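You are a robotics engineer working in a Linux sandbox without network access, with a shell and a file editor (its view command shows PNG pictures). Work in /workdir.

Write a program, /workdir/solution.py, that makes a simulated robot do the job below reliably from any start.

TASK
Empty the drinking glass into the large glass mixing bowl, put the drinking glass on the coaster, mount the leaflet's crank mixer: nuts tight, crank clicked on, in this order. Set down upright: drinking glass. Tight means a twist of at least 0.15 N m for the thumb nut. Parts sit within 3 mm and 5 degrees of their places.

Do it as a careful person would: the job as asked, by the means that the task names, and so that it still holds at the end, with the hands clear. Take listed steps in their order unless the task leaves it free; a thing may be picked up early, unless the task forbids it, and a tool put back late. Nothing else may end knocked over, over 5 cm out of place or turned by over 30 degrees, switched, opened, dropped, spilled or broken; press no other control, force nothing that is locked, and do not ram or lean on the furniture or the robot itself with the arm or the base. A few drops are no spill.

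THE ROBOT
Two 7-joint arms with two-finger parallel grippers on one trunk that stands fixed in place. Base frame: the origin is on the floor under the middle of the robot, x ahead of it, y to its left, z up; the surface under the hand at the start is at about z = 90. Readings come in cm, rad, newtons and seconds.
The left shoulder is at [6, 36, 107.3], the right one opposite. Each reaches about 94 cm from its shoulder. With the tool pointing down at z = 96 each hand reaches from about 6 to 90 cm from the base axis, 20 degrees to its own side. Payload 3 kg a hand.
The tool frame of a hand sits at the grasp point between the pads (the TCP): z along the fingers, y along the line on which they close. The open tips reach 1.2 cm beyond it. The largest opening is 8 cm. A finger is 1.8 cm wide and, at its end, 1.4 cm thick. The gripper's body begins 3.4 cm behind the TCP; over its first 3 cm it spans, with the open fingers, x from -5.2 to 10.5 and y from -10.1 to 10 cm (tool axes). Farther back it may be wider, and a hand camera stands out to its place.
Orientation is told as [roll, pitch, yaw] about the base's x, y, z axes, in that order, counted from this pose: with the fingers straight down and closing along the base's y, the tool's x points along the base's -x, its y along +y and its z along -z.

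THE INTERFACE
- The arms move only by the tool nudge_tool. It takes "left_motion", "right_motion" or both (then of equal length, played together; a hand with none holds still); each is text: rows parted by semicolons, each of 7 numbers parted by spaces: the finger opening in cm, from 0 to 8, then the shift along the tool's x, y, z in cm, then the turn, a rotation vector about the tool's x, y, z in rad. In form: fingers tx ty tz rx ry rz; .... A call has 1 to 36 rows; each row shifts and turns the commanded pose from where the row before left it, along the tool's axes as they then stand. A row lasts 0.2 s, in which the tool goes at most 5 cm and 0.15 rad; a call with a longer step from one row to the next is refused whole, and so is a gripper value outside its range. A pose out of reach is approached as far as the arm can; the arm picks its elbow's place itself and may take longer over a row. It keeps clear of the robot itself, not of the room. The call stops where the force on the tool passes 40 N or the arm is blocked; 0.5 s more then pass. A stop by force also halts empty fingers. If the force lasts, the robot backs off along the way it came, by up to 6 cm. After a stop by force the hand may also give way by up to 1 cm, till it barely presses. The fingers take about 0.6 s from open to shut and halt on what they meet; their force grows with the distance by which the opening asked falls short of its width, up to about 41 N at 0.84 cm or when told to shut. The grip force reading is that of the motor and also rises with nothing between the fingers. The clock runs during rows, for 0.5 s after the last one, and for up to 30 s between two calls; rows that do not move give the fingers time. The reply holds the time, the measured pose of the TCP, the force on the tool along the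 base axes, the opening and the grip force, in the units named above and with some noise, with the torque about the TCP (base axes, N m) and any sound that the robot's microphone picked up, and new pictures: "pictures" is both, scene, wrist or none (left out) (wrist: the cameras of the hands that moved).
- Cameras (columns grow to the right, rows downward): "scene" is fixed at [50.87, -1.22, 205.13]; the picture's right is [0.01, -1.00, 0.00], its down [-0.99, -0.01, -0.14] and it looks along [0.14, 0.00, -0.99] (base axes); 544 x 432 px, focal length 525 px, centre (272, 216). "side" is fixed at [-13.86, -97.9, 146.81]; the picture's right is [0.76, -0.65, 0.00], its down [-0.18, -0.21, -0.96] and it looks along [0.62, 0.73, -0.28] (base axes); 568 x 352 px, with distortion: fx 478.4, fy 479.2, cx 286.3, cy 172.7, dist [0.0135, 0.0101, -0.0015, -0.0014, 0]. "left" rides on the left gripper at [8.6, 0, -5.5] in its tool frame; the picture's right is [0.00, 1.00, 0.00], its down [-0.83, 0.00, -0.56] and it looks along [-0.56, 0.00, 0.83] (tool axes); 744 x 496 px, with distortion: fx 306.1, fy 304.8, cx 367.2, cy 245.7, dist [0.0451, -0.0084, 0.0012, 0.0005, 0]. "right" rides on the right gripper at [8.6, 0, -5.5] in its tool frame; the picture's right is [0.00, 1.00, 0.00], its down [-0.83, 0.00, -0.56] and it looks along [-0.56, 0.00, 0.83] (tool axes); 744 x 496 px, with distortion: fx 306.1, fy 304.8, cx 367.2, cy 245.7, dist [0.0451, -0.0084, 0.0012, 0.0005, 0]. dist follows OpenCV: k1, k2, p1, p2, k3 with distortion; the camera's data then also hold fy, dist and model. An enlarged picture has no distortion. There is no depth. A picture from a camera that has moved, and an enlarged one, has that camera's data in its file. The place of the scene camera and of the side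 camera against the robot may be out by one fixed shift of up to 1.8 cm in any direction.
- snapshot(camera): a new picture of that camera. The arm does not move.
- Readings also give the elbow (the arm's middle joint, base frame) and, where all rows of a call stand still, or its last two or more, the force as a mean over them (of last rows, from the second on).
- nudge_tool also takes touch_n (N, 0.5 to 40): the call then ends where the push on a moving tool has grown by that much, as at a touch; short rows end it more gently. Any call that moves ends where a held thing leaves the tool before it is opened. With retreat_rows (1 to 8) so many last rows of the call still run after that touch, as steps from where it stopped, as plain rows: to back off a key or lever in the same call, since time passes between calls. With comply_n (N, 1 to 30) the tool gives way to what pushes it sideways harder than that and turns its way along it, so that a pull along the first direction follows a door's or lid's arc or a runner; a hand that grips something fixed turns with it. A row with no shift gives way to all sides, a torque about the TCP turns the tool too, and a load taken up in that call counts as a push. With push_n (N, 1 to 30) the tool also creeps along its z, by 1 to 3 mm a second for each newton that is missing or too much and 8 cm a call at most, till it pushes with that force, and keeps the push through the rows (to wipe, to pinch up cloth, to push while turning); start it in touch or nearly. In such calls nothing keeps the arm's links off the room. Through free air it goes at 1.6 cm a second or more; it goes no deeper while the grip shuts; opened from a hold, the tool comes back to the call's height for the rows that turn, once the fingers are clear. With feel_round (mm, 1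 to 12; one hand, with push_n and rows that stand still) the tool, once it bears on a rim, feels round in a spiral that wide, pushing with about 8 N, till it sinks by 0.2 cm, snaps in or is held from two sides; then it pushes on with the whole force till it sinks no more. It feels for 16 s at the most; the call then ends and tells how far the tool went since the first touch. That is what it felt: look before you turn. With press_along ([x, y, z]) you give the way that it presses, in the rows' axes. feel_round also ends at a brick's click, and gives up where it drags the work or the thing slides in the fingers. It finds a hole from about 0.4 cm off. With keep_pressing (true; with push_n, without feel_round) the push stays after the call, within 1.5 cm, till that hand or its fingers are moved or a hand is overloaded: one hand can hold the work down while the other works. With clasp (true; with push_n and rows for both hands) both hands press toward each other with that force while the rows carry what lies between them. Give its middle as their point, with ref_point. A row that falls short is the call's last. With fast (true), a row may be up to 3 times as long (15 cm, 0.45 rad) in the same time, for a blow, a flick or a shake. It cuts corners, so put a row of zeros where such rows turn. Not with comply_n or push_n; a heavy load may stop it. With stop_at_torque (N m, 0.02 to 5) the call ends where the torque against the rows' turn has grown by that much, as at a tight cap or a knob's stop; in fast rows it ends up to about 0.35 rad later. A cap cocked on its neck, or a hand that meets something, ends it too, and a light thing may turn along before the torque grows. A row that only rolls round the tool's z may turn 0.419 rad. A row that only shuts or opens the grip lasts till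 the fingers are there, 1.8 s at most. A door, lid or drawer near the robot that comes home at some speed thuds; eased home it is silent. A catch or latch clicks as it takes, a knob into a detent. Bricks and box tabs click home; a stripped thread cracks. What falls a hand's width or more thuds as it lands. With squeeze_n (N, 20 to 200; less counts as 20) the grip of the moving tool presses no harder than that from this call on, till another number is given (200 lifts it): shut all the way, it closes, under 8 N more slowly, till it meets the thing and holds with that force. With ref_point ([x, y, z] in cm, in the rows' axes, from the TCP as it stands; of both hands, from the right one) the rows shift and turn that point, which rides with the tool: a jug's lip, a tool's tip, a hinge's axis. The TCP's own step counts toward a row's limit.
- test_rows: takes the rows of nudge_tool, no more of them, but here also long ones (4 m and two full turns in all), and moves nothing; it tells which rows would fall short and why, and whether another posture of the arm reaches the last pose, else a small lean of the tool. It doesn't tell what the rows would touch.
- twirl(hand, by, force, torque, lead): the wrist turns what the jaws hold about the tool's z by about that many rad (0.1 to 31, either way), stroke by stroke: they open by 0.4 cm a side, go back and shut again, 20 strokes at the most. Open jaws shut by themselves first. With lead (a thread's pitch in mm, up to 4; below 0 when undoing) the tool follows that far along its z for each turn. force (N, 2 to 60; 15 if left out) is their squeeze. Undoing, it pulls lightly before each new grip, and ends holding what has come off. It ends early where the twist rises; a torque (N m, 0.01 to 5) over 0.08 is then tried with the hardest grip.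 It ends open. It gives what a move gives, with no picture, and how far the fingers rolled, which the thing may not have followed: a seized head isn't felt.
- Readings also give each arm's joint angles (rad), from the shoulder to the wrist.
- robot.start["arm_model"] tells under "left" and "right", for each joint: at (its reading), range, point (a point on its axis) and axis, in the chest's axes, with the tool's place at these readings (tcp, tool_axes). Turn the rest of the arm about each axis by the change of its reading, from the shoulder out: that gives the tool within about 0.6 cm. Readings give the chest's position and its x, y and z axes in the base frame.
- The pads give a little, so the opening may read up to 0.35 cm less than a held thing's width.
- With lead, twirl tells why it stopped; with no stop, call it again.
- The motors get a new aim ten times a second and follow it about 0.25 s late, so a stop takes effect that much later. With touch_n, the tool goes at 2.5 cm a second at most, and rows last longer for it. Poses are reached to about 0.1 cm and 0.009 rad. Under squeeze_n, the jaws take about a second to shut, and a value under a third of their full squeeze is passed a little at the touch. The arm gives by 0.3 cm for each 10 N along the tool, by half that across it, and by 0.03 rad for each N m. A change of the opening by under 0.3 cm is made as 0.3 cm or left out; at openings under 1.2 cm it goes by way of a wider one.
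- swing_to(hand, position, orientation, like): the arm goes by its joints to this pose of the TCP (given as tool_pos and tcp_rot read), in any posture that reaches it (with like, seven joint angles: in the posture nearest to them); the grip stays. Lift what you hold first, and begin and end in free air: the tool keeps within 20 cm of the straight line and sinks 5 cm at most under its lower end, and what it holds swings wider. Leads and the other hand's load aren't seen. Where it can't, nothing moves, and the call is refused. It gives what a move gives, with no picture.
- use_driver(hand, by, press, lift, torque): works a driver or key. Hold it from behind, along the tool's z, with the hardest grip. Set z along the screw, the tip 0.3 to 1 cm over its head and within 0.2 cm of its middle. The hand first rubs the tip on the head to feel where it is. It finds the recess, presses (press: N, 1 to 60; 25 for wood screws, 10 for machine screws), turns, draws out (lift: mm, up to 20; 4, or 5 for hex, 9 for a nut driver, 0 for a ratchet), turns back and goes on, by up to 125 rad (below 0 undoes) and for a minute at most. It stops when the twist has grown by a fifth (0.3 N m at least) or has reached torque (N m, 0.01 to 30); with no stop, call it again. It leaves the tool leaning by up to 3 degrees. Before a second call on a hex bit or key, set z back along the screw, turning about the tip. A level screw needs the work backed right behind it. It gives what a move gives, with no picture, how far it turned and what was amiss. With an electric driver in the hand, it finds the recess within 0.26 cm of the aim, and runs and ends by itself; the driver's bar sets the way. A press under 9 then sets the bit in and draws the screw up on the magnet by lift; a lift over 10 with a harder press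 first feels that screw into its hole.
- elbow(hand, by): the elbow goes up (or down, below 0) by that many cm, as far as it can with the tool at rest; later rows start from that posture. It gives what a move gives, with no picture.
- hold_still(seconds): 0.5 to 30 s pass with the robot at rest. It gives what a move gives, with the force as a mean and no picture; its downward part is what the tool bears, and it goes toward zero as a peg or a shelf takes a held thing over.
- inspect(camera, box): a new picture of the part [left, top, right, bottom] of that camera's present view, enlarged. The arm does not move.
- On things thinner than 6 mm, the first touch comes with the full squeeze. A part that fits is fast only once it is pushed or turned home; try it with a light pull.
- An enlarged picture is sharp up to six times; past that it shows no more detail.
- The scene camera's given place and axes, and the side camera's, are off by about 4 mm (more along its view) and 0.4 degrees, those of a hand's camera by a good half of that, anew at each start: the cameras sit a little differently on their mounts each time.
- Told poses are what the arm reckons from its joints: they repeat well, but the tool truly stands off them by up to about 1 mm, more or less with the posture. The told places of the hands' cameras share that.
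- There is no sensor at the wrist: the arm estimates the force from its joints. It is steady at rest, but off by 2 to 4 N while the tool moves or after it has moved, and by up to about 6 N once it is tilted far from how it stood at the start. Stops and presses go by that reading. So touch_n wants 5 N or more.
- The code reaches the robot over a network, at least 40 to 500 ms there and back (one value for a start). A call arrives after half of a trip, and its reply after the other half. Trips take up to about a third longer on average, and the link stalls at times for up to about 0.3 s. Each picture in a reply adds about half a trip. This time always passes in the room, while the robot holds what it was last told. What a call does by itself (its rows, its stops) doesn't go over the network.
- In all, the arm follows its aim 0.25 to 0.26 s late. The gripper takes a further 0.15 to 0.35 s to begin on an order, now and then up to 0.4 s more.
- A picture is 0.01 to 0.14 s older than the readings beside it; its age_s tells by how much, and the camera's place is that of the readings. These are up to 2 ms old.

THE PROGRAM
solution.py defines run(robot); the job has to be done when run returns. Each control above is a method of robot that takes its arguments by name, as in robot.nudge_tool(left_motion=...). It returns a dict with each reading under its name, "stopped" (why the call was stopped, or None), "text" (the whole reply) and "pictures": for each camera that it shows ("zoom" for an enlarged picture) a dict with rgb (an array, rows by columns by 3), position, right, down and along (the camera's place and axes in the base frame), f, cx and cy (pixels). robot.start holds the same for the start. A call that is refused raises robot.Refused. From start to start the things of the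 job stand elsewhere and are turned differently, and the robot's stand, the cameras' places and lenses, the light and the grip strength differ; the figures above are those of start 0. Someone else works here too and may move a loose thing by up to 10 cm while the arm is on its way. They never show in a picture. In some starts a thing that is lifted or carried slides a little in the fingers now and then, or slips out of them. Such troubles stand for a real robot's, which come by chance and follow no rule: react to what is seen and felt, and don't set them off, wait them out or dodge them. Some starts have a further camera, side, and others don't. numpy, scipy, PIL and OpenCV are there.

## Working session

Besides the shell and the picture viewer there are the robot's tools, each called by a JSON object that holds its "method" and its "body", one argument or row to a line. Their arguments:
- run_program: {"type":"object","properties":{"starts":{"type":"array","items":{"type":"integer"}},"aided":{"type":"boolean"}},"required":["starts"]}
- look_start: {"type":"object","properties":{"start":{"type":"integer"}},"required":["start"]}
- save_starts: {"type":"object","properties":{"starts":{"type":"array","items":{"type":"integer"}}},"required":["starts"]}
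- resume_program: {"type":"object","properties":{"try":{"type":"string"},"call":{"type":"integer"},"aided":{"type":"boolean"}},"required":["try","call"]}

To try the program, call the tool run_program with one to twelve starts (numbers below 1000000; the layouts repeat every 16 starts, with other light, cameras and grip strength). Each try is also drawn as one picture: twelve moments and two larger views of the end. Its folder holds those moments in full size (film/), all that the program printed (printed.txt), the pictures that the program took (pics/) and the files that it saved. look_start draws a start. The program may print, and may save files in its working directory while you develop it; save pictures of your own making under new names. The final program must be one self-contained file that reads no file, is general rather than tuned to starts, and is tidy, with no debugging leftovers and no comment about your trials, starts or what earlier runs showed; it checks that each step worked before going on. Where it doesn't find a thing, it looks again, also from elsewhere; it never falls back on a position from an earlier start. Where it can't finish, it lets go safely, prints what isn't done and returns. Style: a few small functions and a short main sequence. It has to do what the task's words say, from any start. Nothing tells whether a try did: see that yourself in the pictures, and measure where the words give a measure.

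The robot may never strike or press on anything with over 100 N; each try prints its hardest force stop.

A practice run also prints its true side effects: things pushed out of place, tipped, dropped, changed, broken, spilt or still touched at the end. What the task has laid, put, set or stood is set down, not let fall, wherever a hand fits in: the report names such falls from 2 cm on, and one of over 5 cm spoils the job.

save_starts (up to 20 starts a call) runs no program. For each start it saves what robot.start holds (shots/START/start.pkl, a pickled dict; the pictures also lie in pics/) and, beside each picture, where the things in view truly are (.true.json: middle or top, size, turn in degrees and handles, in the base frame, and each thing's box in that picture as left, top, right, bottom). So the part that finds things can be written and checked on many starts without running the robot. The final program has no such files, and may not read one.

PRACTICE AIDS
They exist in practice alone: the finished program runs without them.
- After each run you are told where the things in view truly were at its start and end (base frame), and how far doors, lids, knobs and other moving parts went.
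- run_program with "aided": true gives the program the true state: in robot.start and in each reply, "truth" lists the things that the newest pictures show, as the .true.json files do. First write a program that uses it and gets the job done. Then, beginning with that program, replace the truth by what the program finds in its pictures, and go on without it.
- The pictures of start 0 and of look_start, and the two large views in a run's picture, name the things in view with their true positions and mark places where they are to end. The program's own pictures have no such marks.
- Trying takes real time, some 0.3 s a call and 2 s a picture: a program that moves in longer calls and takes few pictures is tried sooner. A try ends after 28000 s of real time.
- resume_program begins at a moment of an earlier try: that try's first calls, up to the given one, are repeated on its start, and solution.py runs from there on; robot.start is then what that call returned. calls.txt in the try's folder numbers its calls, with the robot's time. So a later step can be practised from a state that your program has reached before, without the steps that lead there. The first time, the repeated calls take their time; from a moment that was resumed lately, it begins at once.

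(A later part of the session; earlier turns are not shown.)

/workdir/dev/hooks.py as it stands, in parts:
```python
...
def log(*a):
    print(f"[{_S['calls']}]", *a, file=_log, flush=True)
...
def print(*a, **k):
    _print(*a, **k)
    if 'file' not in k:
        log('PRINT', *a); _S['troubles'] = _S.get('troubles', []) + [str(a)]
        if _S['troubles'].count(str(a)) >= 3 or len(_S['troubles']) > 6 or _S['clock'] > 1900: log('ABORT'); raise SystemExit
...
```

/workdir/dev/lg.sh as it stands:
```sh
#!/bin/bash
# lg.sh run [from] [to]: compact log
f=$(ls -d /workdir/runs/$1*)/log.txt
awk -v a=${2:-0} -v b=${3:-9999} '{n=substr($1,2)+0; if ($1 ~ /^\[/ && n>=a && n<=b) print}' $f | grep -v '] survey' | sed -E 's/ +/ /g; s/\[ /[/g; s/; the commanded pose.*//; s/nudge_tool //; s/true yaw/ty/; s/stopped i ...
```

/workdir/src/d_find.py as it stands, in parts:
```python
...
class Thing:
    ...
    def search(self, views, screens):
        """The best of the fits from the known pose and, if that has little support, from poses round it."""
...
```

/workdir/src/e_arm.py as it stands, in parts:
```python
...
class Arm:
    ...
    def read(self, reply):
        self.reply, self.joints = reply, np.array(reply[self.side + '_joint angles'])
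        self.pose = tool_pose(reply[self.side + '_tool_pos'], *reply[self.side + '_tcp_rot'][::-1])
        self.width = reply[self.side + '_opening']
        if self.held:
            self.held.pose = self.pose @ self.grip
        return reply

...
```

```bash
cd /workdir && for s in 19 20 21 22; do echo "#### $s"; W=170 dev/lg.sh 022_start$s | grep "TROUBLE\|PRINT\|ABORT\|SETDOWN\|dragged\|nuts\|force on\|end clock"; done
```

```text
#### 19
[86] TROUBLE in measure the bowl may not be where it was [0.11]
[86] PRINT the bowl may not be where it was
[209] TROUBLE in go the right arm fell short: r 8: the held thing left the tool
[209] PRINT the right arm fell short: r 8: the held thing left the tool
[315] TROUBLE in go the left arm fell short: r 8: the held thing left the tool
[315] PRINT the left arm fell short: r 8: the held thing left the tool
[474] nuts [((102.43), np.True_), ((90.8), False)] height 0.00 [[58.0, -15.9, 91.6], [74.9, -3.2, 103.2]]
[542] nuts [((102.43), np.True_), ((103.03), np.False_)] height 0.03 [[74.7, 13.3, 103.8], [75.1, -3.1, 103.2]]
[542] PRINT the nut does not get tight
[643] nuts [((102.43), np.True_), ((102.46), np.True_)] height 0.01 [[74.9, 13.3, 103.2], [75.3, -3.1, 103.2]]
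[731] left {'push_n': 30} [74.95, 5.08, 106.65] F [-3.7, 1.4, 1.1] op 2.16 ['heard: snap', 'r 7: the force on the tool passed its limit at 40 N (the readings are from ']
[737] end clock 1250.6 real 2913
#### 20
[207] TROUBLE in put the beater does not go home [0.72]
[207] PRINT the beater does not go home
[431] nuts [((102.43), np.True_), ((90.8), False)] height 0.01 [[70.5, 23.2, 103.2], [54.6, -11.8, 91.6]]
[545] nuts [((102.43), np.True_), ((102.43), np.True_)] height 0.00 [[70.4, 23.2, 103.2], [70.4, 6.8, 103.2]]
[612] TROUBLE in measure the crank is not where it was [0.01, 0.01, 0.01, 0.01, 0.01, 0.01, 0.01, 0.01, 0.01]
[612] PRINT the crank is not where it was
[641] PRINT the crank is not to be seen
[705] end clock 1093.4 real 2611
#### 21
[270] TROUBLE in approach the hand met something on its way to the nut [0.7]
[270] nuts [((103.03), False), ((90.8), False)] height -0.00 [[53.4, -19.6, 91.6], [53.4, -9.1, 103.8]]
[270] PRINT the hand met something on its way to the nut
[377] nuts [((102.43), np.True_), ((90.8), False)] height 0.00 [[53.4, -19.6, 91.6], [53.4, -9.1, 103.2]]
[389] TROUBLE in approach the hand does not get round the nut [0.71]
[389] PRINT the hand does not get round the nut
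[538] nuts [((102.43), np.True_), ((102.46), np.True_)] height 0.03 [[53.5, 7.4, 103.2], [53.5, -9.0, 103.2]]
[742] end clock 1306.0 real 3188
#### 22
[219] TROUBLE in approach the nut cannot be taken as planned [0.75]
[219] PRINT the nut cannot be taken as planned
[316] nuts [((103.01), np.False_), ((90.8), False)] height 0.98 [[70.1, -13.1, 103.8], [53.9, -32.4, 91.6]]
[316] PRINT the nut does not get tight
[435] nuts [((102.43), np.True_), ((90.8), False)] height 0.00 [[70.2, -13.2, 103.2], [53.9, -32.4, 91.6]]
[541] nuts [((102.43), np.True_), ((102.43), np.True_)] height 0.01 [[70.2, -13.3, 103.2], [70.1, 3.1, 103.2]]
[625] end clock 1154.2 real 2772
```

```bash
cd /workdir && W=190 dev/lg.sh 022_start25 346 456
```

```text
[346] meas gearbox [0.59, 0.59, 0.6, 0.6, 0.59, 0.59, 0.59] n2 moved 0.68 at [65.01 5.04 104.38] yaw -89.1 tilt 0.0 ERR [0.01 -0.06 0.08] ty 91.0 tilt 0
[346] nuts [((102.45), np.True_), ((90.0), False)] height 0.00 [[65.0, -3.1, 103.2], [43.9, -37.1, 90.8]]
[346] ==== step 9 mount nut 2 clock 613.4 real 1537
[351] planned in 0 s
[351] approach nut right w 2.65 use 2 [43.82 -37.13 91.69] lean 10 yaw 0 None
[354] meas nut [0.66] n1 moved 0.06 at [43.97 -37.09 90.8 ] yaw 0.0 tilt 0.0 ERR [0.07 0.01 0. ] ty -169.0 tilt 0
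[357] meas nut [0.68] n2 moved 0.04 at [43.99 -37.09 90.8 ] yaw 0.0 tilt 0.0 ERR [0.09 0.01 0. ] ty -169.0 tilt 0
[358] at [43.92 -37.12 91.68] lean 10 yaw 0 q [0.44 -0.3 -0.56 2.88 -0.39 0.36 0.24]
[360] meas nut [0.59, 0.59, 0.59, 0.29, 0.59, 0.31, 0.48, 0.59, 0.15, 0.19, 0.23, 0.29, 0.33, 0.32, 0.19, 0.15, 0.19, 0.19, 0.09, 0.26, 0.3, 0.24, 0.09, 0.2, 0.16] n1 moved 0.01 at [43.98 -3
[360] closed 2.55 36.9
[362] held nut [0.73, 0.74, 0.75] 0.75 slid 0.01 w 2.55 at [44.81 -34.28 109.56] yaw 0.0 tilt 0.4 ERR [0.01 0.02 -0.04] ty -168.0 tilt 0
[364] lower nut on bridge [64.83 13.23 104.71] lean 10 yaw 1
[366] held nut [0.76, 0.76, 0.77] 0.77 slid 0.01 w 2.55 at [64.85 16.67 105.93] yaw 1.2 tilt 0.4 ERR [0.05 0.07 -0.07] ty -167.0 tilt 0
[368] held nut [0.68, 0.75, 0.75] 0.75 slid 0.07 w 2.55 at [64.94 9.76 105.99] yaw 0.7 tilt 0.1 ERR [0.04 0.06 -0.01] ty -167.0 tilt 0
[370] held nut [0.59, 0.77, 0.77] 0.77 slid 0.08 w 2.55 at [64.83 13.26 106.06] yaw 0.7 tilt 0.1 ERR [0.03 0.06 -0.04] ty -167.0 tilt 0
[370] meas bridge [0.82] n3 moved 0.12 at [65.01 5.14 101.65] yaw -89.3 tilt 0.0 ERR [0.11 0.04 0.05] ty -89.0 tilt 0
[374] right [64.9, 13.34, 104.93] F [-0.7, 1.0, -2.1] op 2.55 ["r 15: TOUCH
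[375] held nut [0.26, 0.73, 0.73] 0.73 slid 0.22 w 2.55 at [64.96 13.34 103.84] yaw 0.7 tilt 0.0 ERR [-0.04 0.04 0.04] ty -165.0 tilt 0
[375] lowered True off [0.04 0. 0.01] dist 0.04 q [0.8 0.67 -0.12 1.18 -0.05 1.15 0.71]
[378] meas nut [0.72] n1 moved 0.08 at [64.99 13.35 103.83] yaw 0.7 tilt 0.0 ERR [-0.01 0.05 0.03] ty -165.0 tilt 0
[378] put done
[378] ==== step 10 screw clock 663.3 real 1646
[379] approach gearbox right w 4.8 use 1 [65.1 -2.36 101.73] lean 25 yaw 91 None
[382] meas gearbox [0.58, 0.58, 0.58, 0.57, 0.57, 0.56, 0.57] n1 moved 0.07 at [64.95 5.13 104.38] yaw -89.3 tilt 0.0 ERR [-0.15 0.03 0.08] ty 91.0 tilt 0
[385] meas gearbox [0.58, 0.58, 0.58, 0.58, 0.58, 0.58, 0.58] n2 moved 0.10 at [64.92 5.05 104.38] yaw -89.2 tilt 0.0 ERR [-0.18 -0.05 0.08] ty 91.0 tilt 0
[386] at [64.98 -2.38 101.87] lean 25 yaw 91 q [0.25 0.37 0.22 1.79 0.42 0.84 -1.4 ]
[388] meas gearbox [0.54, 0.52, 0.52, 0.53, 0.52, 0.54, 0.48] n1 moved 0.32 at [64.75 4.98 104.38] yaw -88.4 tilt 0.0 ERR [-0.25 -0.12 0.08] ty 90.0 tilt 0
[388] closed 4.76 37.3
[389] approach nut left w 2.65 use 2 [64.53 13.18 104.48] lean 0 yaw 2 None
[392] meas nut [0.69] n1 moved 0.35 at [64.86 13.29 103.83] yaw 1.6 tilt 0.0 ERR [-0.14 -0.01 0.03] ty -165.0 tilt 0
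[395] meas nut [0.74] n2 moved 0.03 at [64.87 13.29 103.83] yaw 1.6 tilt 0.0 ERR [-0.03 -0.01 0.03] ty -165.0 tilt 0
[396] at [64.87 13.3 104.41] lean 0 yaw 1 q [0.74 0.29 -0.42 1.78 0.13 1.1 0.31]
[399] left {} [64.82, 13.29, 104.37] F [2.0, -0.1, -0.5] op 2.55 [[0.12, 0.0, 0.03]]
[400] stroke ((0.076), 0.4, 0.2) False q7 -2.90
[403] left {} [64.83, 13.28, 104.29] F [0.2, 0.1, -0.5] op 2.55 [[0.23, -0.07, -0.06]]
[404] stroke ((0.076), 0.4, 0.2) False q7 -2.96
[407] left {} [64.78, 13.27, 104.26] F [-0.8, -0.8, 0.4] op 2.58 ['r 5: TORQUE
[408] stroke ((0.076), 0.4, 0.2) True q7 0.60
[411] left {} [64.81, 13.29, 104.24] F [-1.5, -0.9, 0.5] op 2.62 [[0.16, -0.23, -0.08]]
[412] stroke (0, 0.1, 0.22) False q7 0.62
[415] left {} [64.82, 13.26, 104.18] F [0.3, -0.4, -0.6] op 2.58 [[0.21, 0.01, 0.04]]
[416] stroke ((0.076), 0.4, 0.2) False q7 -2.89
[419] left {} [64.79, 13.28, 104.12] F [-0.7, 0.2, 0.1] op 2.58 ['r 9: TORQUE
[420] stroke ((0.076), 0.4, 0.2) True q7 -0.82
[423] left {} [64.8, 13.27, 104.13] F [-1.0, 0.6, -0.2] op 2.58 ['r 4: TORQUE
[424] stroke (0, 0.1, 0.22) True q7 1.56
[432] meas gearbox [0.58, 0.58, 0.57, 0.57, 0.57, 0.59, 0.58] n2 moved 0.27 at [64.84 5.06 104.38] yaw -89.3 tilt 0.0 ERR [-0.16 0.06 0.08] ty 91.0 tilt 0
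[432] nuts [((102.45), np.True_), ((102.74), np.True_)] height -0.01 [[65.0, -3.1, 103.2], [64.8, 13.3, 103.5]]
[432] ==== step 11 centre clock 762.3 real 1848
[438] meas bowl [0.35, 0.41, 0.35, 0.34, 0.44, 0.44, 0.41] n1 moved 0.35 at [64.73 5.01 95.15] yaw 0.0 tilt 0.0 ERR [-0.27 0.01 -0.05] ty -90.0 tilt 0
[438] meas gearbox [0.62] n1 moved 0.40 at [64.91 5.03 104.38] yaw -89.3 tilt 0.0 ERR [-0.09 0.03 0.08] ty 91.0 tilt 0
[439] approach gearbox left w 4 use 2 [64.91 5.03 104.13] lean 0 yaw -89 None
[442] meas gearbox [0.63] n1 moved 0.14 at [64.89 5.14 104.38] yaw -89.2 tilt 0.0 ERR [-0.11 0.14 0.08] ty 91.0 tilt 0
[445] meas gearbox [0.66] n2 moved 0.11 at [64.9 5.1 104.38] yaw -89.3 tilt 0.0 ERR [-0.1 0.1 0.08] ty 91.0 tilt 0
[446] at [64.87 5.15 104.12] lean 0 yaw -89 q [0.58 0.38 -0.12 1.62 0.05 1.14 -1.09]
[448] meas gearbox [0.61, 0.61, 0.6, 0.6, 0.61, 0.62, 0.53] n1 moved 0.11 at [64.77 5.08 104.38] yaw -89.2 tilt 0.0 ERR [-0.03 0.08 0.08] ty 91.0 tilt 0
[448] closed 4.05 36.8
[455] meas bowl [0.43, 0.4, 0.34, 0.43, 0.43, 0.43, 0.34] n1 moved 0.04 at [64.75 5.01 95.15] yaw 0.0 tilt 0.0 ERR [-0.25 0.01 -0.05] ty -90.0 tilt 0
[455] meas gearbox [0.64] n1 moved 0.18 at [64.65 4.91 104.38] yaw -89.9 tilt 0.0 ERR [-0.05 0.01 0.08] ty 90.0 tilt 0
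[455] ==== step 12 mount crank clock 803.9 real 1927
```

```bash
cd /workdir && W=190 dev/lg.sh 022_start17 341 502
```

```text
[341] meas gearbox [0.59, 0.59, 0.59, 0.59, 0.59, 0.59, 0.59] n2 moved 0.57 at [58.84 15.08 104.38] yaw 90.3 tilt 0.0 ERR [-0.06 -0.02 0.08] ty 90.0 tilt 0
[341] nuts [((102.43), np.True_), ((90.8), False)] height 0.00 [[58.9, 6.9, 103.2], [51.1, -10.6, 91.6]]
[341] ==== step 9 mount nut 2 clock 625.9 real 1531
[346] planned in 0 s
[346] approach nut left w 2.65 use 2 [51.03 -10.66 92.25] lean 0 yaw 0 None
[349] meas nut [0.7] n1 moved 0.18 at [51.19 -10.59 91.6 ] yaw 0.2 tilt 0.0 ERR [0.09 0.01 0. ] ty -1.0 tilt 0
[352] meas nut [0.72] n2 moved 0.01 at [51.19 -10.58 91.6 ] yaw 0.2 tilt 0.0 ERR [0.09 0.02 0. ] ty -1.0 tilt 0
[353] at [51.21 -10.49 92.26] lean 0 yaw 0 q [0.58 0.48 0.24 1.81 -0.15 0.87 0.9 ]
[355] meas nut [0.63] n1 moved 0.05 at [51.15 -10.54 91.6 ] yaw 0.2 tilt 0.0 ERR [0.05 -0.04 0. ] ty -1.0 tilt 0
[355] closed 2.62 44.1
[357] held nut [0.77, 0.78, 0.78] 0.78 slid 0.02 w 2.62 at [51.15 -10.53 109.55] yaw 0.2 tilt 0.0 ERR [0.05 -0.03 -0.05] ty -1.0 tilt 0
[359] lower nut on bridge [58.85 23.32 104.51] lean 0 yaw 0
[361] held nut [0.71, 0.71, 0.72] 0.72 slid 0.01 w 2.62 at [58.74 26.78 106.02] yaw 0.6 tilt 0.5 ERR [0.04 -0.02 0.02] ty -1.0 tilt 0
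[363] held nut [0.66, 0.7, 0.71] 0.71 slid 0.06 w 2.62 at [58.85 19.73 105.96] yaw 0.2 tilt 0.5 ERR [0.05 -0.07 -0.04] ty -1.0 tilt 0
[365] held nut [0.47, 0.67, 0.69] 0.69 slid 0.11 w 2.62 at [58.71 23.29 106.08] yaw 0.2 tilt 0.5 ERR [0.01 -0.01 -0.02] ty -1.0 tilt 0
[365] meas bridge [0.79] n3 moved 0.17 at [58.95 15.06 101.65] yaw 90.6 tilt 0.0 ERR [0.05 -0.04 0.05] ty 90.0 tilt 0
[369] left [58.93, 23.33, 104.51] F [0.4, -0.3, 1.3] op 2.62 ["r 15: TOUCH
[370] held nut [0.59, 0.73, 0.73] 0.73 slid 0.09 w 2.62 at [58.87 23.32 103.79] yaw 0.7 tilt 0.1 ERR [0.07 0.02 -0.01] ty -1.0 tilt 0
[370] lowered True off [0.01 0.06 -0.04] dist 0.07 q [0.21 0.02 0.03 2.12 0. 1.01 0.25]
[373] meas nut [0.73] n1 moved 0.03 at [58.86 23.29 103.83] yaw 0.6 tilt 0.0 ERR [0.06 -0.01 0.03] ty -1.0 tilt 0
[373] put done
[373] ==== step 10 screw clock 675.0 real 1633
[376] approach gearbox right w 4.8 use 1 [59.03 7.56 101.73] lean 25 yaw 91 None
[379] meas gearbox [0.53, 0.46, 0.54, 0.53, 0.53, 0.53, 0.53] n1 moved 0.24 at [58.77 15.1 104.38] yaw 90.4 tilt 0.0 ERR [-0.03 0. 0.08] ty 90.0 tilt 0
[382] meas gearbox [0.53, 0.52, 0.54, 0.53, 0.52, 0.52, 0.52] n2 moved 0.12 at [58.73 15.01 104.38] yaw 90.6 tilt 0.0 ERR [-0.07 -0.09 0.08] ty 90.0 tilt 0
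[383] at [58.74 7.57 101.81] lean 25 yaw 91 q [0.73 0.35 -0.12 1.81 0.57 0.8 -1.32]
[385] meas gearbox [0.53, 0.52, 0.52, 0.55, 0.55, 0.47, 0.43] n1 moved 0.21 at [58.62 14.94 104.38] yaw 89.8 tilt 0.0 ERR [-0.08 -0.26 0.08] ty 90.0 tilt 0
[385] closed 4.75 43.8
[386] approach nut left w 2.65 use 2 [58.64 23.14 104.48] lean 0 yaw -0 None
[389] meas nut [0.72] n1 moved 0.21 at [58.77 23.31 103.83] yaw -0.2 tilt 0.0 ERR [0.07 0.01 0.03] ty -1.0 tilt 0
[392] meas nut [0.78] n2 moved 0.02 at [58.77 23.32 103.83] yaw -0.2 tilt 0.0 ERR [0.07 0.02 0.03] ty -1.0 tilt 0
[393] at [58.77 23.33 104.54] lean 0 yaw -0 q [0.18 0.01 0.05 2.13 -0.01 1. 0.24]
[396] left {} [58.71, 23.34, 104.43] F [-0.9, -0.1, -0.8] op 2.62 [[0.27, -0.32, -0.07]]
[397] stroke ((0.076), 0.4, 0.2) False q7 -2.97
[400] left {} [58.73, 23.35, 104.38] F [-0.1, -0.4, -0.4] op 2.58 [[0.14, -0.23, -0.09]]
[401] stroke ((0.076), 0.4, 0.2) False q7 -2.97
[404] left {} [58.76, 23.31, 104.37] F [-1.8, 0.0, 1.5] op 2.56 ['r 4: TORQUE
[405] stroke ((0.076), 0.4, 0.2) True q7 1.34
[408] left {} [58.76, 23.31, 104.38] F [0.7, 0.2, 0.1] op 2.57 ['r 6: TORQUE
[409] stroke (0, 0.1, 0.22) True q7 1.48
[417] meas gearbox [0.57, 0.57, 0.57, 0.57, 0.57, 0.42, 0.57] n2 moved 0.26 at [58.72 15.17 104.38] yaw 89.9 tilt 0.0 ERR [0.02 -0.03 0.08] ty 90.0 tilt 0
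[417] nuts [((102.43), np.True_), ((102.84), np.False_)] height -0.00 [[58.7, 6.9, 103.2], [58.7, 23.3, 103.7]]
[417] PRINT the nut does not get tight
[417] LETGO
[449] approach gearbox right w 4.8 use 1 [58.71 7.67 101.73] lean 25 yaw 90 None
[452] meas gearbox [0.55, 0.55, 0.55, 0.55, 0.54, 0.54, 0.54] n1 moved 0.17 at [58.62 15.27 104.38] yaw 90.1 tilt 0.0 ERR [-0.08 0.07 0.08] ty 90.0 tilt 0
[455] meas gearbox [0.54, 0.54, 0.54, 0.54, 0.54, 0.54, 0.54] n2 moved 0.08 at [58.6 15.21 104.38] yaw 90.2 tilt 0.0 ERR [-0.1 0.01 0.08] ty 90.0 tilt 0
[456] at [58.63 7.73 101.8 ] lean 25 yaw 90 q [0.41 0.36 0.25 1.83 0.4 0.74 -1.21]
[458] meas gearbox [0.47, 0.44, 0.36, 0.36, 0.46, 0.51, 0.47] n1 moved 0.62 at [58.27 14.79 104.38] yaw 90.8 tilt 0.0 ERR [-0.33 -0.41 0.08] ty 89.0 tilt 0
[458] closed 4.76 43.8
[459] approach nut left w 2.65 use 2 [58.15 22.99 104.29] lean 0 yaw 1 None
[462] meas nut [0.37, 0.65, 0.65, 0.37, 0.37, 0.23, 0.22] n1 moved 0.67 at [58.74 23.32 103.64] yaw 90.8 tilt 0.0 ERR [0.04 0.02 -0.06] ty 120.0 tilt 0
[465] meas nut [0.74] n2 moved 0.02 at [58.75 23.33 103.64] yaw 90.8 tilt 0.0 ERR [0.05 0.03 -0.06] ty 120.0 tilt 0
[466] at [58.75 23.36 104.34] lean 0 yaw 1 q [0.31 0.01 -0.08 2.12 0.01 1. 0.24]
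[469] left {} [58.75, 23.36, 104.28] F [0.6, -1.0, -0.2] op 2.62 [[0.25, -0.01, -0.07]]
[470] stroke ((0.076), 0.4, 0.2) False q7 -2.96
[473] left {} [58.75, 23.36, 104.15] F [-0.8, 0.2, -0.1] op 2.59 [[0.12, -0.21, 0.0]]
[474] stroke ((0.076), 0.4, 0.2) False q7 -2.97
[477] left {} [58.78, 23.34, 104.14] F [0.1, -0.3, 0.3] op 2.56 ['r 6: TORQUE
[478] stroke ((0.076), 0.4, 0.2) True q7 0.17
[481] left {} [58.78, 23.34, 104.12] F [0.4, 1.0, 1.1] op 2.56 [[-0.12, -0.4, -0.14]]
[482] stroke (0, 0.1, 0.22) False q7 0.63
[485] left {} [58.76, 23.33, 104.05] F [-0.6, 0.8, 0.7] op 2.6 [[-0.09, -0.05, -0.04]]
[486] stroke ((0.076), 0.4, 0.2) False q7 -2.97
[489] left {} [58.76, 23.36, 104.0] F [0.4, -0.4, 0.4] op 2.62 ['r 12: TORQUE
[490] stroke ((0.076), 0.4, 0.2) True q7 -1.74
[493] left {} [58.75, 23.42, 104.03] F [0.3, 0.4, 0.4] op 2.6 ['r 4: TORQUE
[494] stroke (0, 0.1, 0.22) True q7 1.71
[502] meas gearbox [0.56, 0.56, 0.56, 0.56, 0.25, 0.42, 0.42] n2 moved 0.75 at [58.69 15.16 104.38] yaw 89.6 tilt 0.0 ERR [-0.01 -0.04 0.08] ty 89.0 tilt 0
[502] nuts [((102.43), np.True_), ((102.53), np.True_)] height 0.01 [[58.6, 7.0, 103.2], [58.8, 23.4, 103.3]]
[502] ==== step 11 centre clock 893.2 real 2104
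```

```bash
cd /workdir && cat > dev/strokes.py <<'E'
import sys, re, glob
for d in sys.argv[1:]:
    for f in sorted(glob.glob(f'/workdir/runs/{d}*/log.txt')):
        out = []; print('##', f.split('/')[-2])
        L = open(f).read().split('\n')
        for i, l in enumerate(L):
            if ' stroke (' in l:
                p = L[i - 1]; m = re.findall(r'\[(-?[\d.]+), (-?[\d.]+), (-?[\d.]+)\]', p); r = re.search(r'stopped in row (\d+)', p)
                fine = ', 0.1, ' in l
                out.append(f"{'f' if fine else ''}{'R' + r.group(1) if r else ''}({m[-1][2]})")
            if ' nuts ' in l:
                print('  ', ' '.join(out), '->', re.findall(r'\[[\d.-]+, [\d.-]+, (10[\d.]+)\]', l)); out = []
E
python dev/strokes.py 021 022; grep -l twirl runs/*/log.txt | head; grep -h "twirl" runs/*/log.txt | cut -c1-260 | head -30
```

```text
## 021_start18
   (0.01) R10(-0.11) f(-0.11) (-0.1) (-0.07) (-0.07) (-0.13) (-0.11) R12(-0.2) f(-0.03) R5(-0.03) fR4(-0.25) -> ['103.2']
   (-0.12) (-0.02) (-0.08) (-0.09) (0.02) R9(-0.1) f(-0.01) (-0.04) (0.15) R4(-0.07) fR3(-0.04) -> ['103.2', '103.2']
## 021_start23
   (-0.02) (0.08) (0.04) (0.02) (0.09) (-0.03) (0.19) (0.05) R6(0.06) fR4(-0.13) -> ['103.2']
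   (0.08) (0.09) (0.05) (0.12) (0.08) (0.16) (0.16) R14(0.11) fR4(-0.11) -> ['103.2', '103.2']
## 021_start25
## 021_start26
## 022_start16
   (0.1) (0.06) (-0.05) (0.17) (0.14) (0.03) (0.13) R14(-0.12) fR4(-0.03) -> ['103.2']
   (0.06) (0.08) (-0.01) (0.01) (-0.04) R8(-0.06) f(-0.03) (0.01) (0.1) R5(-0.02) fR3(-0.16) -> ['103.2', '103.2']
## 022_start17
   (0.01) (-0.06) (0.08) (-0.03) (-0.01) (-0.09) (-0.04) R14(-0.24) fR3(-0.26) -> ['103.2']
   (-0.07) (-0.09) R4(-0.08) fR6(-0.03) -> ['103.2', '103.7']
   (-0.07) (0.0) R6(0.08) f(-0.14) (-0.04) R12(-0.16) fR4(0.05) -> ['103.2', '103.3']
## 022_start19
   (0.05) (-0.06) (-0.02) (0.1) (-0.01) R9(0.07) f(0.18) (0.03) (0.0) R5(0.03) fR3(0.25) -> ['103.2']
   R4(0.1) fR8(-0.02) -> ['103.8', '103.2']
   (0.02) R7(-0.04) f(-0.11) (-0.03) (-0.01) (-0.02) (0.06) (0.02) (0.01) R4(-0.14) fR3(-0.25) -> ['103.2', '103.2']
## 022_start20
   (-0.04) (-0.08) (0.05) (-0.06) (-0.1) (-0.11) R10(-0.05) f(-0.06) (0.0) R6(-0.09) fR3(-0.18) -> ['103.2']
   R4(-0.22) f(-0.03) R12(0.09) f(0.02) (0.16) (-0.14) R4(0.13) f(0.21) (-0.07) (0.04) (-0.05) (0.04) R5(-0.1) fR3(-0.3) -> ['103.2', '103.2']
## 022_start21
    -> ['103.8']
   (0.08) (0.06) (-0.12) R5(0.01) f(-0.04) (-0.05) (0.12) (0.02) (0.0) R9(0.0) fR8(-0.19) -> ['103.2']
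   (0.06) (0.04) (-0.04) (0.04) (-0.06) (-0.07) (-0.08) R14(0.09) fR4(-0.24) -> ['103.2', '103.2']
## 022_start22
   R4(-0.15) fR5(0.06) -> ['103.8']
   (-0.08) R5(0.13) f(0.03) (-0.1) (0.12) R5(-0.04) f(0.0) (0.0) (0.07) R5(0.19) f(-0.1) R10(-0.21) f(0.02) R8(-0.06) fR4(-0.14) -> ['103.2']
   (0.23) (0.26) R6(0.26) f(0.22) (0.24) (0.19) R4(0.35) f(0.21) (0.13) (0.27) R14(0.19) fR3(-0.08) -> ['103.2', '103.2']
## 022_start25
   (-0.04) (-0.04) (-0.03) (-0.06) (-0.15) (-0.11) (-0.11) R14(0.01) fR4(-0.18) -> ['103.2']
   (0.03) (-0.06) R5(-0.08) f(-0.08) (0.04) R9(-0.2) fR4(-0.05) -> ['103.2', '103.5']
## 022_start26
   (-0.05) (0.05) (0.05) (0.07) (-0.13) (0.04) (-0.05) R14(-0.02) fR3(-0.1) -> ['103.2']
   (-0.05) R4(-0.07) f(-0.11) (0.0) (-0.09) (-0.07) R5(-0.11) f(-0.05) (-0.17) (-0.17) (-0.11) R4(-0.14) fR4(-0.14) -> ['103.2', '103.2']
runs/015_start12/log.txt
runs/017_start9/log.txt
[181]     twirl left {} [65.36, 13.12, 104.72] F [1.1, 0.5, -0.2] op 4.1 ['fingers rolled: 5.201']
[182]     twirl left {} [65.3, 13.22, 104.81] F [0.9, 0.3, -1.2] op 4.08 ['fingers rolled: 5.794']
[183]     twirl left {} [65.26, 13.24, 104.87] F [0.1, 0.0, -2.0] op 4.1 ['fingers rolled: 6.318']
[184]     twirl left {} [65.33, 13.17, 104.69] F [0.7, 0.0, -1.3] op 4.08 ['fingers rolled: 6.231']
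[185]     twirl left {} [65.33, 13.16, 104.64] F [0.7, 0.2, -0.7] op 4.08 ['fingers rolled: 4.957', 'stopped: the twist at the wrist rose to the torque asked for']
[206]     twirl left {} [65.23, 13.19, 104.58] F [0.5, -0.1, -1.2] op 4.08 ['fingers rolled: 8.255', 'stopped: the twist at the wrist rose to the torque asked for']
[227]     twirl left {} [65.2, 13.16, 104.72] F [1.5, 0.0, -1.6] op 4.08 ['fingers rolled: 0.0', 'stopped: the twist at the wrist rose to the torque asked for']
[276]     twirl left {} [65.2, 13.27, 104.59] F [1.3, 0.4, -0.1] op 4.06 ['fingers rolled: 0.0', 'stopped: the twist at the wrist rose to the torque asked for']
[297]     twirl left {} [65.29, 13.12, 104.59] F [0.6, 0.5, -1.3] op 4.14 ['fingers rolled: 0.017', 'stopped: the twist at the wrist rose to the torque asked for']
[318]     twirl left {} [65.32, 13.16, 104.56] F [0.9, 0.7, -1.1] op 4.14 ['fingers rolled: 0.0', 'stopped: the twist at the wrist rose to the torque asked for']
[339]     twirl left {} [65.42, 13.17, 104.44] F [0.5, -0.5, -0.1] op 4.08 ['fingers rolled: 0.0', 'stopped: the twist at the wrist rose to the torque asked for']
[360]     twirl left {} [65.42, 13.21, 104.27] F [0.1, -0.4, -0.6] op 4.08 ['fingers rolled: 0.0', 'stopped: the twist at the wrist rose to the torque asked for']
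[381]     twirl left {} [65.48, 13.24, 104.18] F [0.5, 0.6, -0.8] op 4.08 ['fingers rolled: 0.0', 'stopped: the twist at the wrist rose to the torque asked for']
[402]     twirl left {} [65.53, 13.19, 104.13] F [0.4, 0.9, -1.1] op 4.08 ['fingers rolled: 0.0', 'stopped: the twist at the wrist rose to the torque asked for']
[451]     twirl left {} [65.5, 13.16, 104.75] F [0.0, -0.1, -0.8] op 4.1 ['fingers rolled: 0.0', 'stopped: the twist at the wrist rose to the torque asked for']
[472]     twirl left {} [65.55, 13.21, 104.76] F [0.4, -0.1, -0.2] op 3.95 ['fingers rolled: 0.0', 'stopped: the twist at the wrist rose to the torque asked for']
[493]     twirl left {} [65.72, 13.34, 104.78] F [0.7, -0.8, -0.5] op 4.06 ['fingers rolled: 0.0', 'stopped: the twist at the wrist rose to the torque asked for']
[514]     twirl left {} [65.88, 13.39, 104.75] F [0.3, 0.4, 0.4] op 4.06 ['fingers rolled: 0.017', 'stopped: the twist at the wrist rose to the torque asked for']
[535]     twirl left {} [66.1, 13.36, 104.67] F [0.8, 0.1, -0.3] op 4.08 ['fingers rolled: 0.0', 'stopped: the twist at the wrist rose to the torque asked for']
[556]     twirl left {} [66.19, 13.32, 104.7] F [0.6, 1.0, -1.8] op 4.06 ['fingers rolled: 0.0', 'stopped: the twist at the wrist rose to the torque asked for']
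[577]     twirl left {} [66.25, 13.13, 104.76] F [0.6, 1.4, -1.2] op 4.06 ['fingers rolled: 0.017', 'stopped: the twist at the wrist rose to the torque asked for']
[281]     twirl right {} [64.84, -3.16, 104.59] F [1.7, 1.7, 0.2] op 4.07 ['fingers rolled: 8.674']
[282]     twirl right {} [64.84, -3.11, 104.4] F [0.2, -1.7, -0.4] op 4.07 ['fingers rolled: 9.425']
[283]     twirl right {} [64.77, -3.13, 104.28] F [0.2, -0.9, -0.5] op 4.07 ['fingers rolled: 9.425']
[284]     twirl right {} [64.64, -3.06, 104.28] F [0.5, -1.1, -0.9] op 4.07 ['fingers rolled: 7.278']
[285]     twirl right {} [64.64, -3.12, 104.18] F [1.5, -0.4, -0.8] op 4.07 ['fingers rolled: 2.967', 'stopped: the twist at the wrist rose to the torque asked for']
[302]     twirl right {} [64.7, -3.19, 104.13] F [-0.4, -0.6, -1.0] op 4.07 ['fingers rolled: 0.017', 'stopped: the twist at the wrist rose to the torque asked for']
[319]     twirl right {} [64.77, -3.26, 104.02] F [2.1, -1.0, -0.2] op 4.11 ['fingers rolled: 0.0', 'stopped: the twist at the wrist rose to the torque asked for']
[367]     twirl right {} [64.13, -3.3, 104.52] F [1.6, 0.1, -0.7] op 4.11 ['fingers rolled: 0.0', 'stopped: the twist at the wrist rose to the torque asked for']
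[384]     twirl right {} [64.0, -3.32, 104.36] F [2.6, 0.1, 0.5] op 4.11 ['fingers rolled: 0.0', 'stopped: the twist at the wrist rose to the torque asked for']
```

```bash
cd /workdir && W=200 dev/lg.sh 022_start26 94 240 | cut -c1-200; grep "survey" runs/022_start26/log.txt | cut -c1-420
```

```text
[94] meas bridge [0.74] n1 moved 0.06 at [70.1 4.98 101.65] yaw 90.0 tilt 0.0 ERR [-0. 0.08 -0.05] ty 90.0 tilt 0
[94] put done
[94] ==== step 3 mount beater clock 199.7 real 565
[98] planned in 11 s
[98] approach beater left w 1.8 use 1 [79.08 32.06 94.63] lean 28 yaw 63 None
[101] TROUBLE in measure the beater is not where it was [0.19, 0.17, 0.22, 0.19, 0.19, 0.14, 0.13, 0.24, 0.13]
[101] PRINT the beater is not where it was
[101] LETGO
[133] planned in 3 s
[133] approach beater left w 3.7 use 1 [78.4 33. 92.82] lean 45 yaw 135 None
[136] meas beater [0.6, 0.6, 0.6, 0.6, 0.4, 0.34, 0.34, 0.28, 0.27] n1 moved 0.32 at [81.97 31.32 92.24] yaw 153.8 tilt 85.0 ERR [-0.03 0.12 -0.16] ty -113.0 tilt 86
[139] meas beater [0.63] n2 moved 0.11 at [81.97 31.36 92.18] yaw 153.8 tilt 84.7 ERR [-0.03 0.16 -0.22] ty -113.0 tilt 86
[140] at [78.36 33.17 92.63] lean 44 yaw 136 q [0.69 0.8 -0.9 1.75 1.67 1.02 1.31]
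[142] meas beater [0.63] n1 moved 0.23 at [82. 31.39 92.25] yaw 153.8 tilt 86.0 ERR [-0. 0.19 -0.15] ty -113.0 tilt 86
[142] closed 3.47 39.5
[144] held beater [0.71, 0.71, 0.7] 0.71 slid 0.02 w 3.47 at [82.08 31.35 107.83] yaw 154.3 tilt 85.9 ERR [-0.02 0.15 -0.07] ty -113.0 tilt 86
[147] lower beater on table [40.97 3.4 92.2 ] lean 43 yaw 102
[149] held beater [0.66, 0.66, 0.67] 0.67 slid 0.01 w 3.47 at [43.07 -0.03 93.68] yaw 122.0 tilt 84.7 ERR [0.07 0.17 -0.12] ty -145.0 tilt 85
[154] held beater [0.61, 0.6, 0.65] 0.65 slid 0.01 w 3.45 at [43.07 -0.05 91.38] yaw 122.3 tilt 85.0 ERR [-0.03 0.15 -0.22] ty -146.0 tilt 87
[154] lowered True off [0.03 0. -0.37] dist 0.38 q [2.27 0.63 -1.6 2.61 1.87 1.02 1.08]
[157] meas beater [0.58, 0.58, 0.57, 0.57, 0.58, 0.59, 0.6, 0.36, 0.27] n1 moved 0.22 at [43.12 0.03 91.66] yaw 120.0 tilt 84.4 ERR [0.02 0.23 0.06] ty -146.0 tilt 87
[157] put done
[161] swing left
[162] planned in 0 s
[162] approach beater right w 1.4 use 2 [40.2 4.97 92.48] lean 29 yaw -59 None
[165] meas beater [0.74] n1 moved 0.41 at [43.28 -0.25 91.61] yaw 119.7 tilt 86.1 ERR [0.18 -0.05 0.01] ty -146.0 tilt 87
[168] meas beater [0.8] n2 moved 0.11 at [43.3 -0.27 91.64] yaw 119.4 tilt 86.7 ERR [0.2 -0.07 0.04] ty -146.0 tilt 87
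[169] at [40.32 4.72 92.21] lean 32 yaw -59 q [-0.92 -0.93 1.81 2.09 0.44 1.06 1.68]
[171] meas beater [0.78] n1 moved 0.11 at [43.32 -0.26 91.63] yaw 119.4 tilt 86.7 ERR [0.22 -0.06 0.03] ty -147.0 tilt 87
[171] closed 1.26 39.6
[173] TROUBLE in look the beater has slipped in the hand [0.13, 0.14, 0.16, 0.13, 0.18, 0.18, 0.16, 0.07, 0.08, 0.21, 0.22, 0.22, 0.17, 0.19, 0.24, 0.15, 0.13, 0.14, 0.14, 0.19, 0.14, 0.24, 0.25, 0.19
[173] PRINT the beater has slipped in the hand
[173] LETGO
[176] right {} [40.21, 4.69, 108.44] F [4.2, 1.2, -2.1] op 0.0 ['r 1: the held thing left the tool
[176] TROUBLE in go the right arm fell short: r 1: the held thing left the tool
[176] PRINT the right arm fell short: r 1: the held thing left the tool
[176] LETGO
[210] planned in 0 s
[210] approach beater right w 1.4 use 2 [40.74 2.21 92.24] lean 22 yaw -58 None
[213] meas beater [0.69] n1 moved 0.52 at [44.07 -2.75 91.67] yaw 121.8 tilt 86.3 ERR [0.17 -0.15 0.07] ty -145.0 tilt 86
[216] meas beater [0.76] n2 moved 0.14 at [44.1 -2.8 91.6] yaw 122.0 tilt 85.7 ERR [0.2 -0.2 -0. ] ty -145.0 tilt 86
[217] at [41. 1.99 92.22] lean 21 yaw -57 q [-1. -0.56 1.89 2.24 0.24 0.85 1.74]
[219] meas beater [0.76] n1 moved 0.21 at [44.1 -2.81 91.66] yaw 121.7 tilt 87.1 ERR [0.2 -0.11 -0.04] ty -147.0 tilt 87
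[219] closed 1.26 38.8
[221] held beater [0.74, 0.77, 0.78] 0.78 slid 0.05 w 1.26 at [44.14 -2.83 107.83] yaw 121.7 tilt 87.1 ERR [0.14 -0.13 0.03] ty -147.0 tilt 87
[224] lower beater on bridge [69.74 2.91 103.29] lean 66 yaw -178
[226] held beater [0.58, 0.6, 0.71] 0.71 slid 0.10 w 1.26 at [70.08 2.71 108.15] yaw 0.0 tilt 0.2 ERR [0.08 -0.19 -0.05] ty 107.0 tilt 0
[226] meas bridge [0.66] n1 moved 0.38 at [70.13 4.64 101.65] yaw 89.8 tilt 0.0 ERR [0.03 -0.26 -0.05] ty 90.0 tilt 0
[232] held beater [0.69, 0.7, 0.69] 0.7 slid 0.01 w 1.26 at [70.13 2.51 99.89] yaw 0.1 tilt 0.3 ERR [0.03 -0.19 -0.11] ty 107.0 tilt 0
[232] meas bridge [0.79] n1 moved 0.11 at [70.15 4.67 101.65] yaw 89.9 tilt 0.0 ERR [0.05 -0.23 -0.05] ty 90.0 tilt 0
[237] held beater [0.73, 0.72, 0.75] 0.75 slid 0.01 w 1.26 at [70.14 2.53 97.45] yaw 0.0 tilt 0.3 ERR [0.04 -0.17 -0.05] ty 107.0 tilt 0
[237] lowered True off [-0. -0. -0.1] dist 0.11 q [0.21 0.47 0.44 1.8 -1.93 0.69 -1.06]
[240] meas beater [0.69] n1 moved 0.15 at [70.11 2.46 97.57] yaw -0.1 tilt 1.0 ERR [0.01 -0.24 0.07] ty 107.0 tilt 0
[240] put done
[240] ==== step 4 mount beater 2 clock 467.4 real 865
[28] survey side bowl:0.81@[ 64. -42.] side bowl:0.41@[ 94. -38.] bowl:0.40@[70.  5.] leaflet:0.57@[101.   6.] mixer board:0.54@[68. 31.] crank board:0.49@[ 57. -20.] bridge:0.65@[64. 36.] gearbox:0.60@[61. 26.] coaster:0.66@[ 80. -28.] glass:0.66@[ 74. -14.] nut:0.69@[ 54. -16.] nut:0.69@[ 54. -23.] crank:0.61@[ 62. -22.] beater:0.44@[78. 31.] beater:0.36@[80. 18.]
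[129] survey side bowl:0.81@[ 64. -42.] side bowl:0.41@[ 94. -38.] bowl:0.40@[70.  5.] leaflet:0.57@[101.   6.] mixer board:0.54@[68. 31.] crank board:0.49@[ 57. -20.] bridge:0.65@[70.  5.] gearbox:0.60@[61. 26.] coaster:0.66@[ 80. -28.] glass:0.66@[ 80. -28.] nut:0.69@[ 54. -16.] nut:0.69@[ 54. -23.] crank:0.61@[ 62. -22.] beater:0.36@[80. 18.] beater:0.49@[79. 33.]
[207] survey side bowl:0.81@[ 64. -42.] side bowl:0.41@[ 94. -38.] bowl:0.40@[70.  5.] leaflet:0.57@[101.   6.] mixer board:0.54@[68. 31.] crank board:0.49@[ 57. -20.] bridge:0.65@[70.  5.] gearbox:0.60@[61. 26.] coaster:0.66@[ 80. -28.] glass:0.66@[ 80. -28.] nut:0.69@[ 54. -16.] nut:0.69@[ 54. -23.] crank:0.61@[ 62. -22.] beater:0.36@[80. 18.] beater:0.47@[42.  1.]
[291] survey side bowl:0.81@[ 64. -42.] side bowl:0.41@[ 94. -38.] bowl:0.40@[66. -2.] leaflet:0.57@[101.   6.] mixer board:0.54@[68. 31.] bridge:0.65@[66. -3.] gearbox:0.60@[61. 26.] coaster:0.66@[ 80. -28.] glass:0.66@[ 80. -28.] nut:0.69@[ 54. -16.] nut:0.69@[ 54. -23.] crank:0.61@[ 62. -22.] beater:0.36@[80. 18.] beater:0.47@[66. -5.] crank board:0.51@[ 57. -20.]
[334] survey side bowl:0.81@[ 64. -42.] side bowl:0.41@[ 94. -38.] bowl:0.40@[66. -2.] leaflet:0.57@[101.   6.] mixer board:0.54@[68. 31.] bridge:0.65@[66. -3.] gearbox:0.60@[61. 26.] coaster:0.66@[ 80. -28.] glass:0.66@[ 80. -28.] nut:0.69@[ 54. -16.] nut:0.69@[ 54. -23.] crank:0.61@[ 62. -22.] beater:0.36@[80. 18.] beater:0.47@[66. -5.] crank board:0.50@[ 57. -20.]
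[406] survey side bowl:0.81@[ 64. -42.] side bowl:0.41@[ 94. -38.] bowl:0.40@[66. -2.] leaflet:0.57@[101.   6.] mixer board:0.54@[68. 31.] bridge:0.65@[66. -3.] gearbox:0.60@[61. 26.] coaster:0.66@[ 80. -28.] glass:0.66@[ 80. -28.] nut:0.69@[ 54. -16.] nut:0.69@[ 54. -23.] crank:0.61@[ 62. -22.] beater:0.47@[66. -5.] crank board:0.46@[ 57. -20.] beater:0.50@[40. 22.]
```

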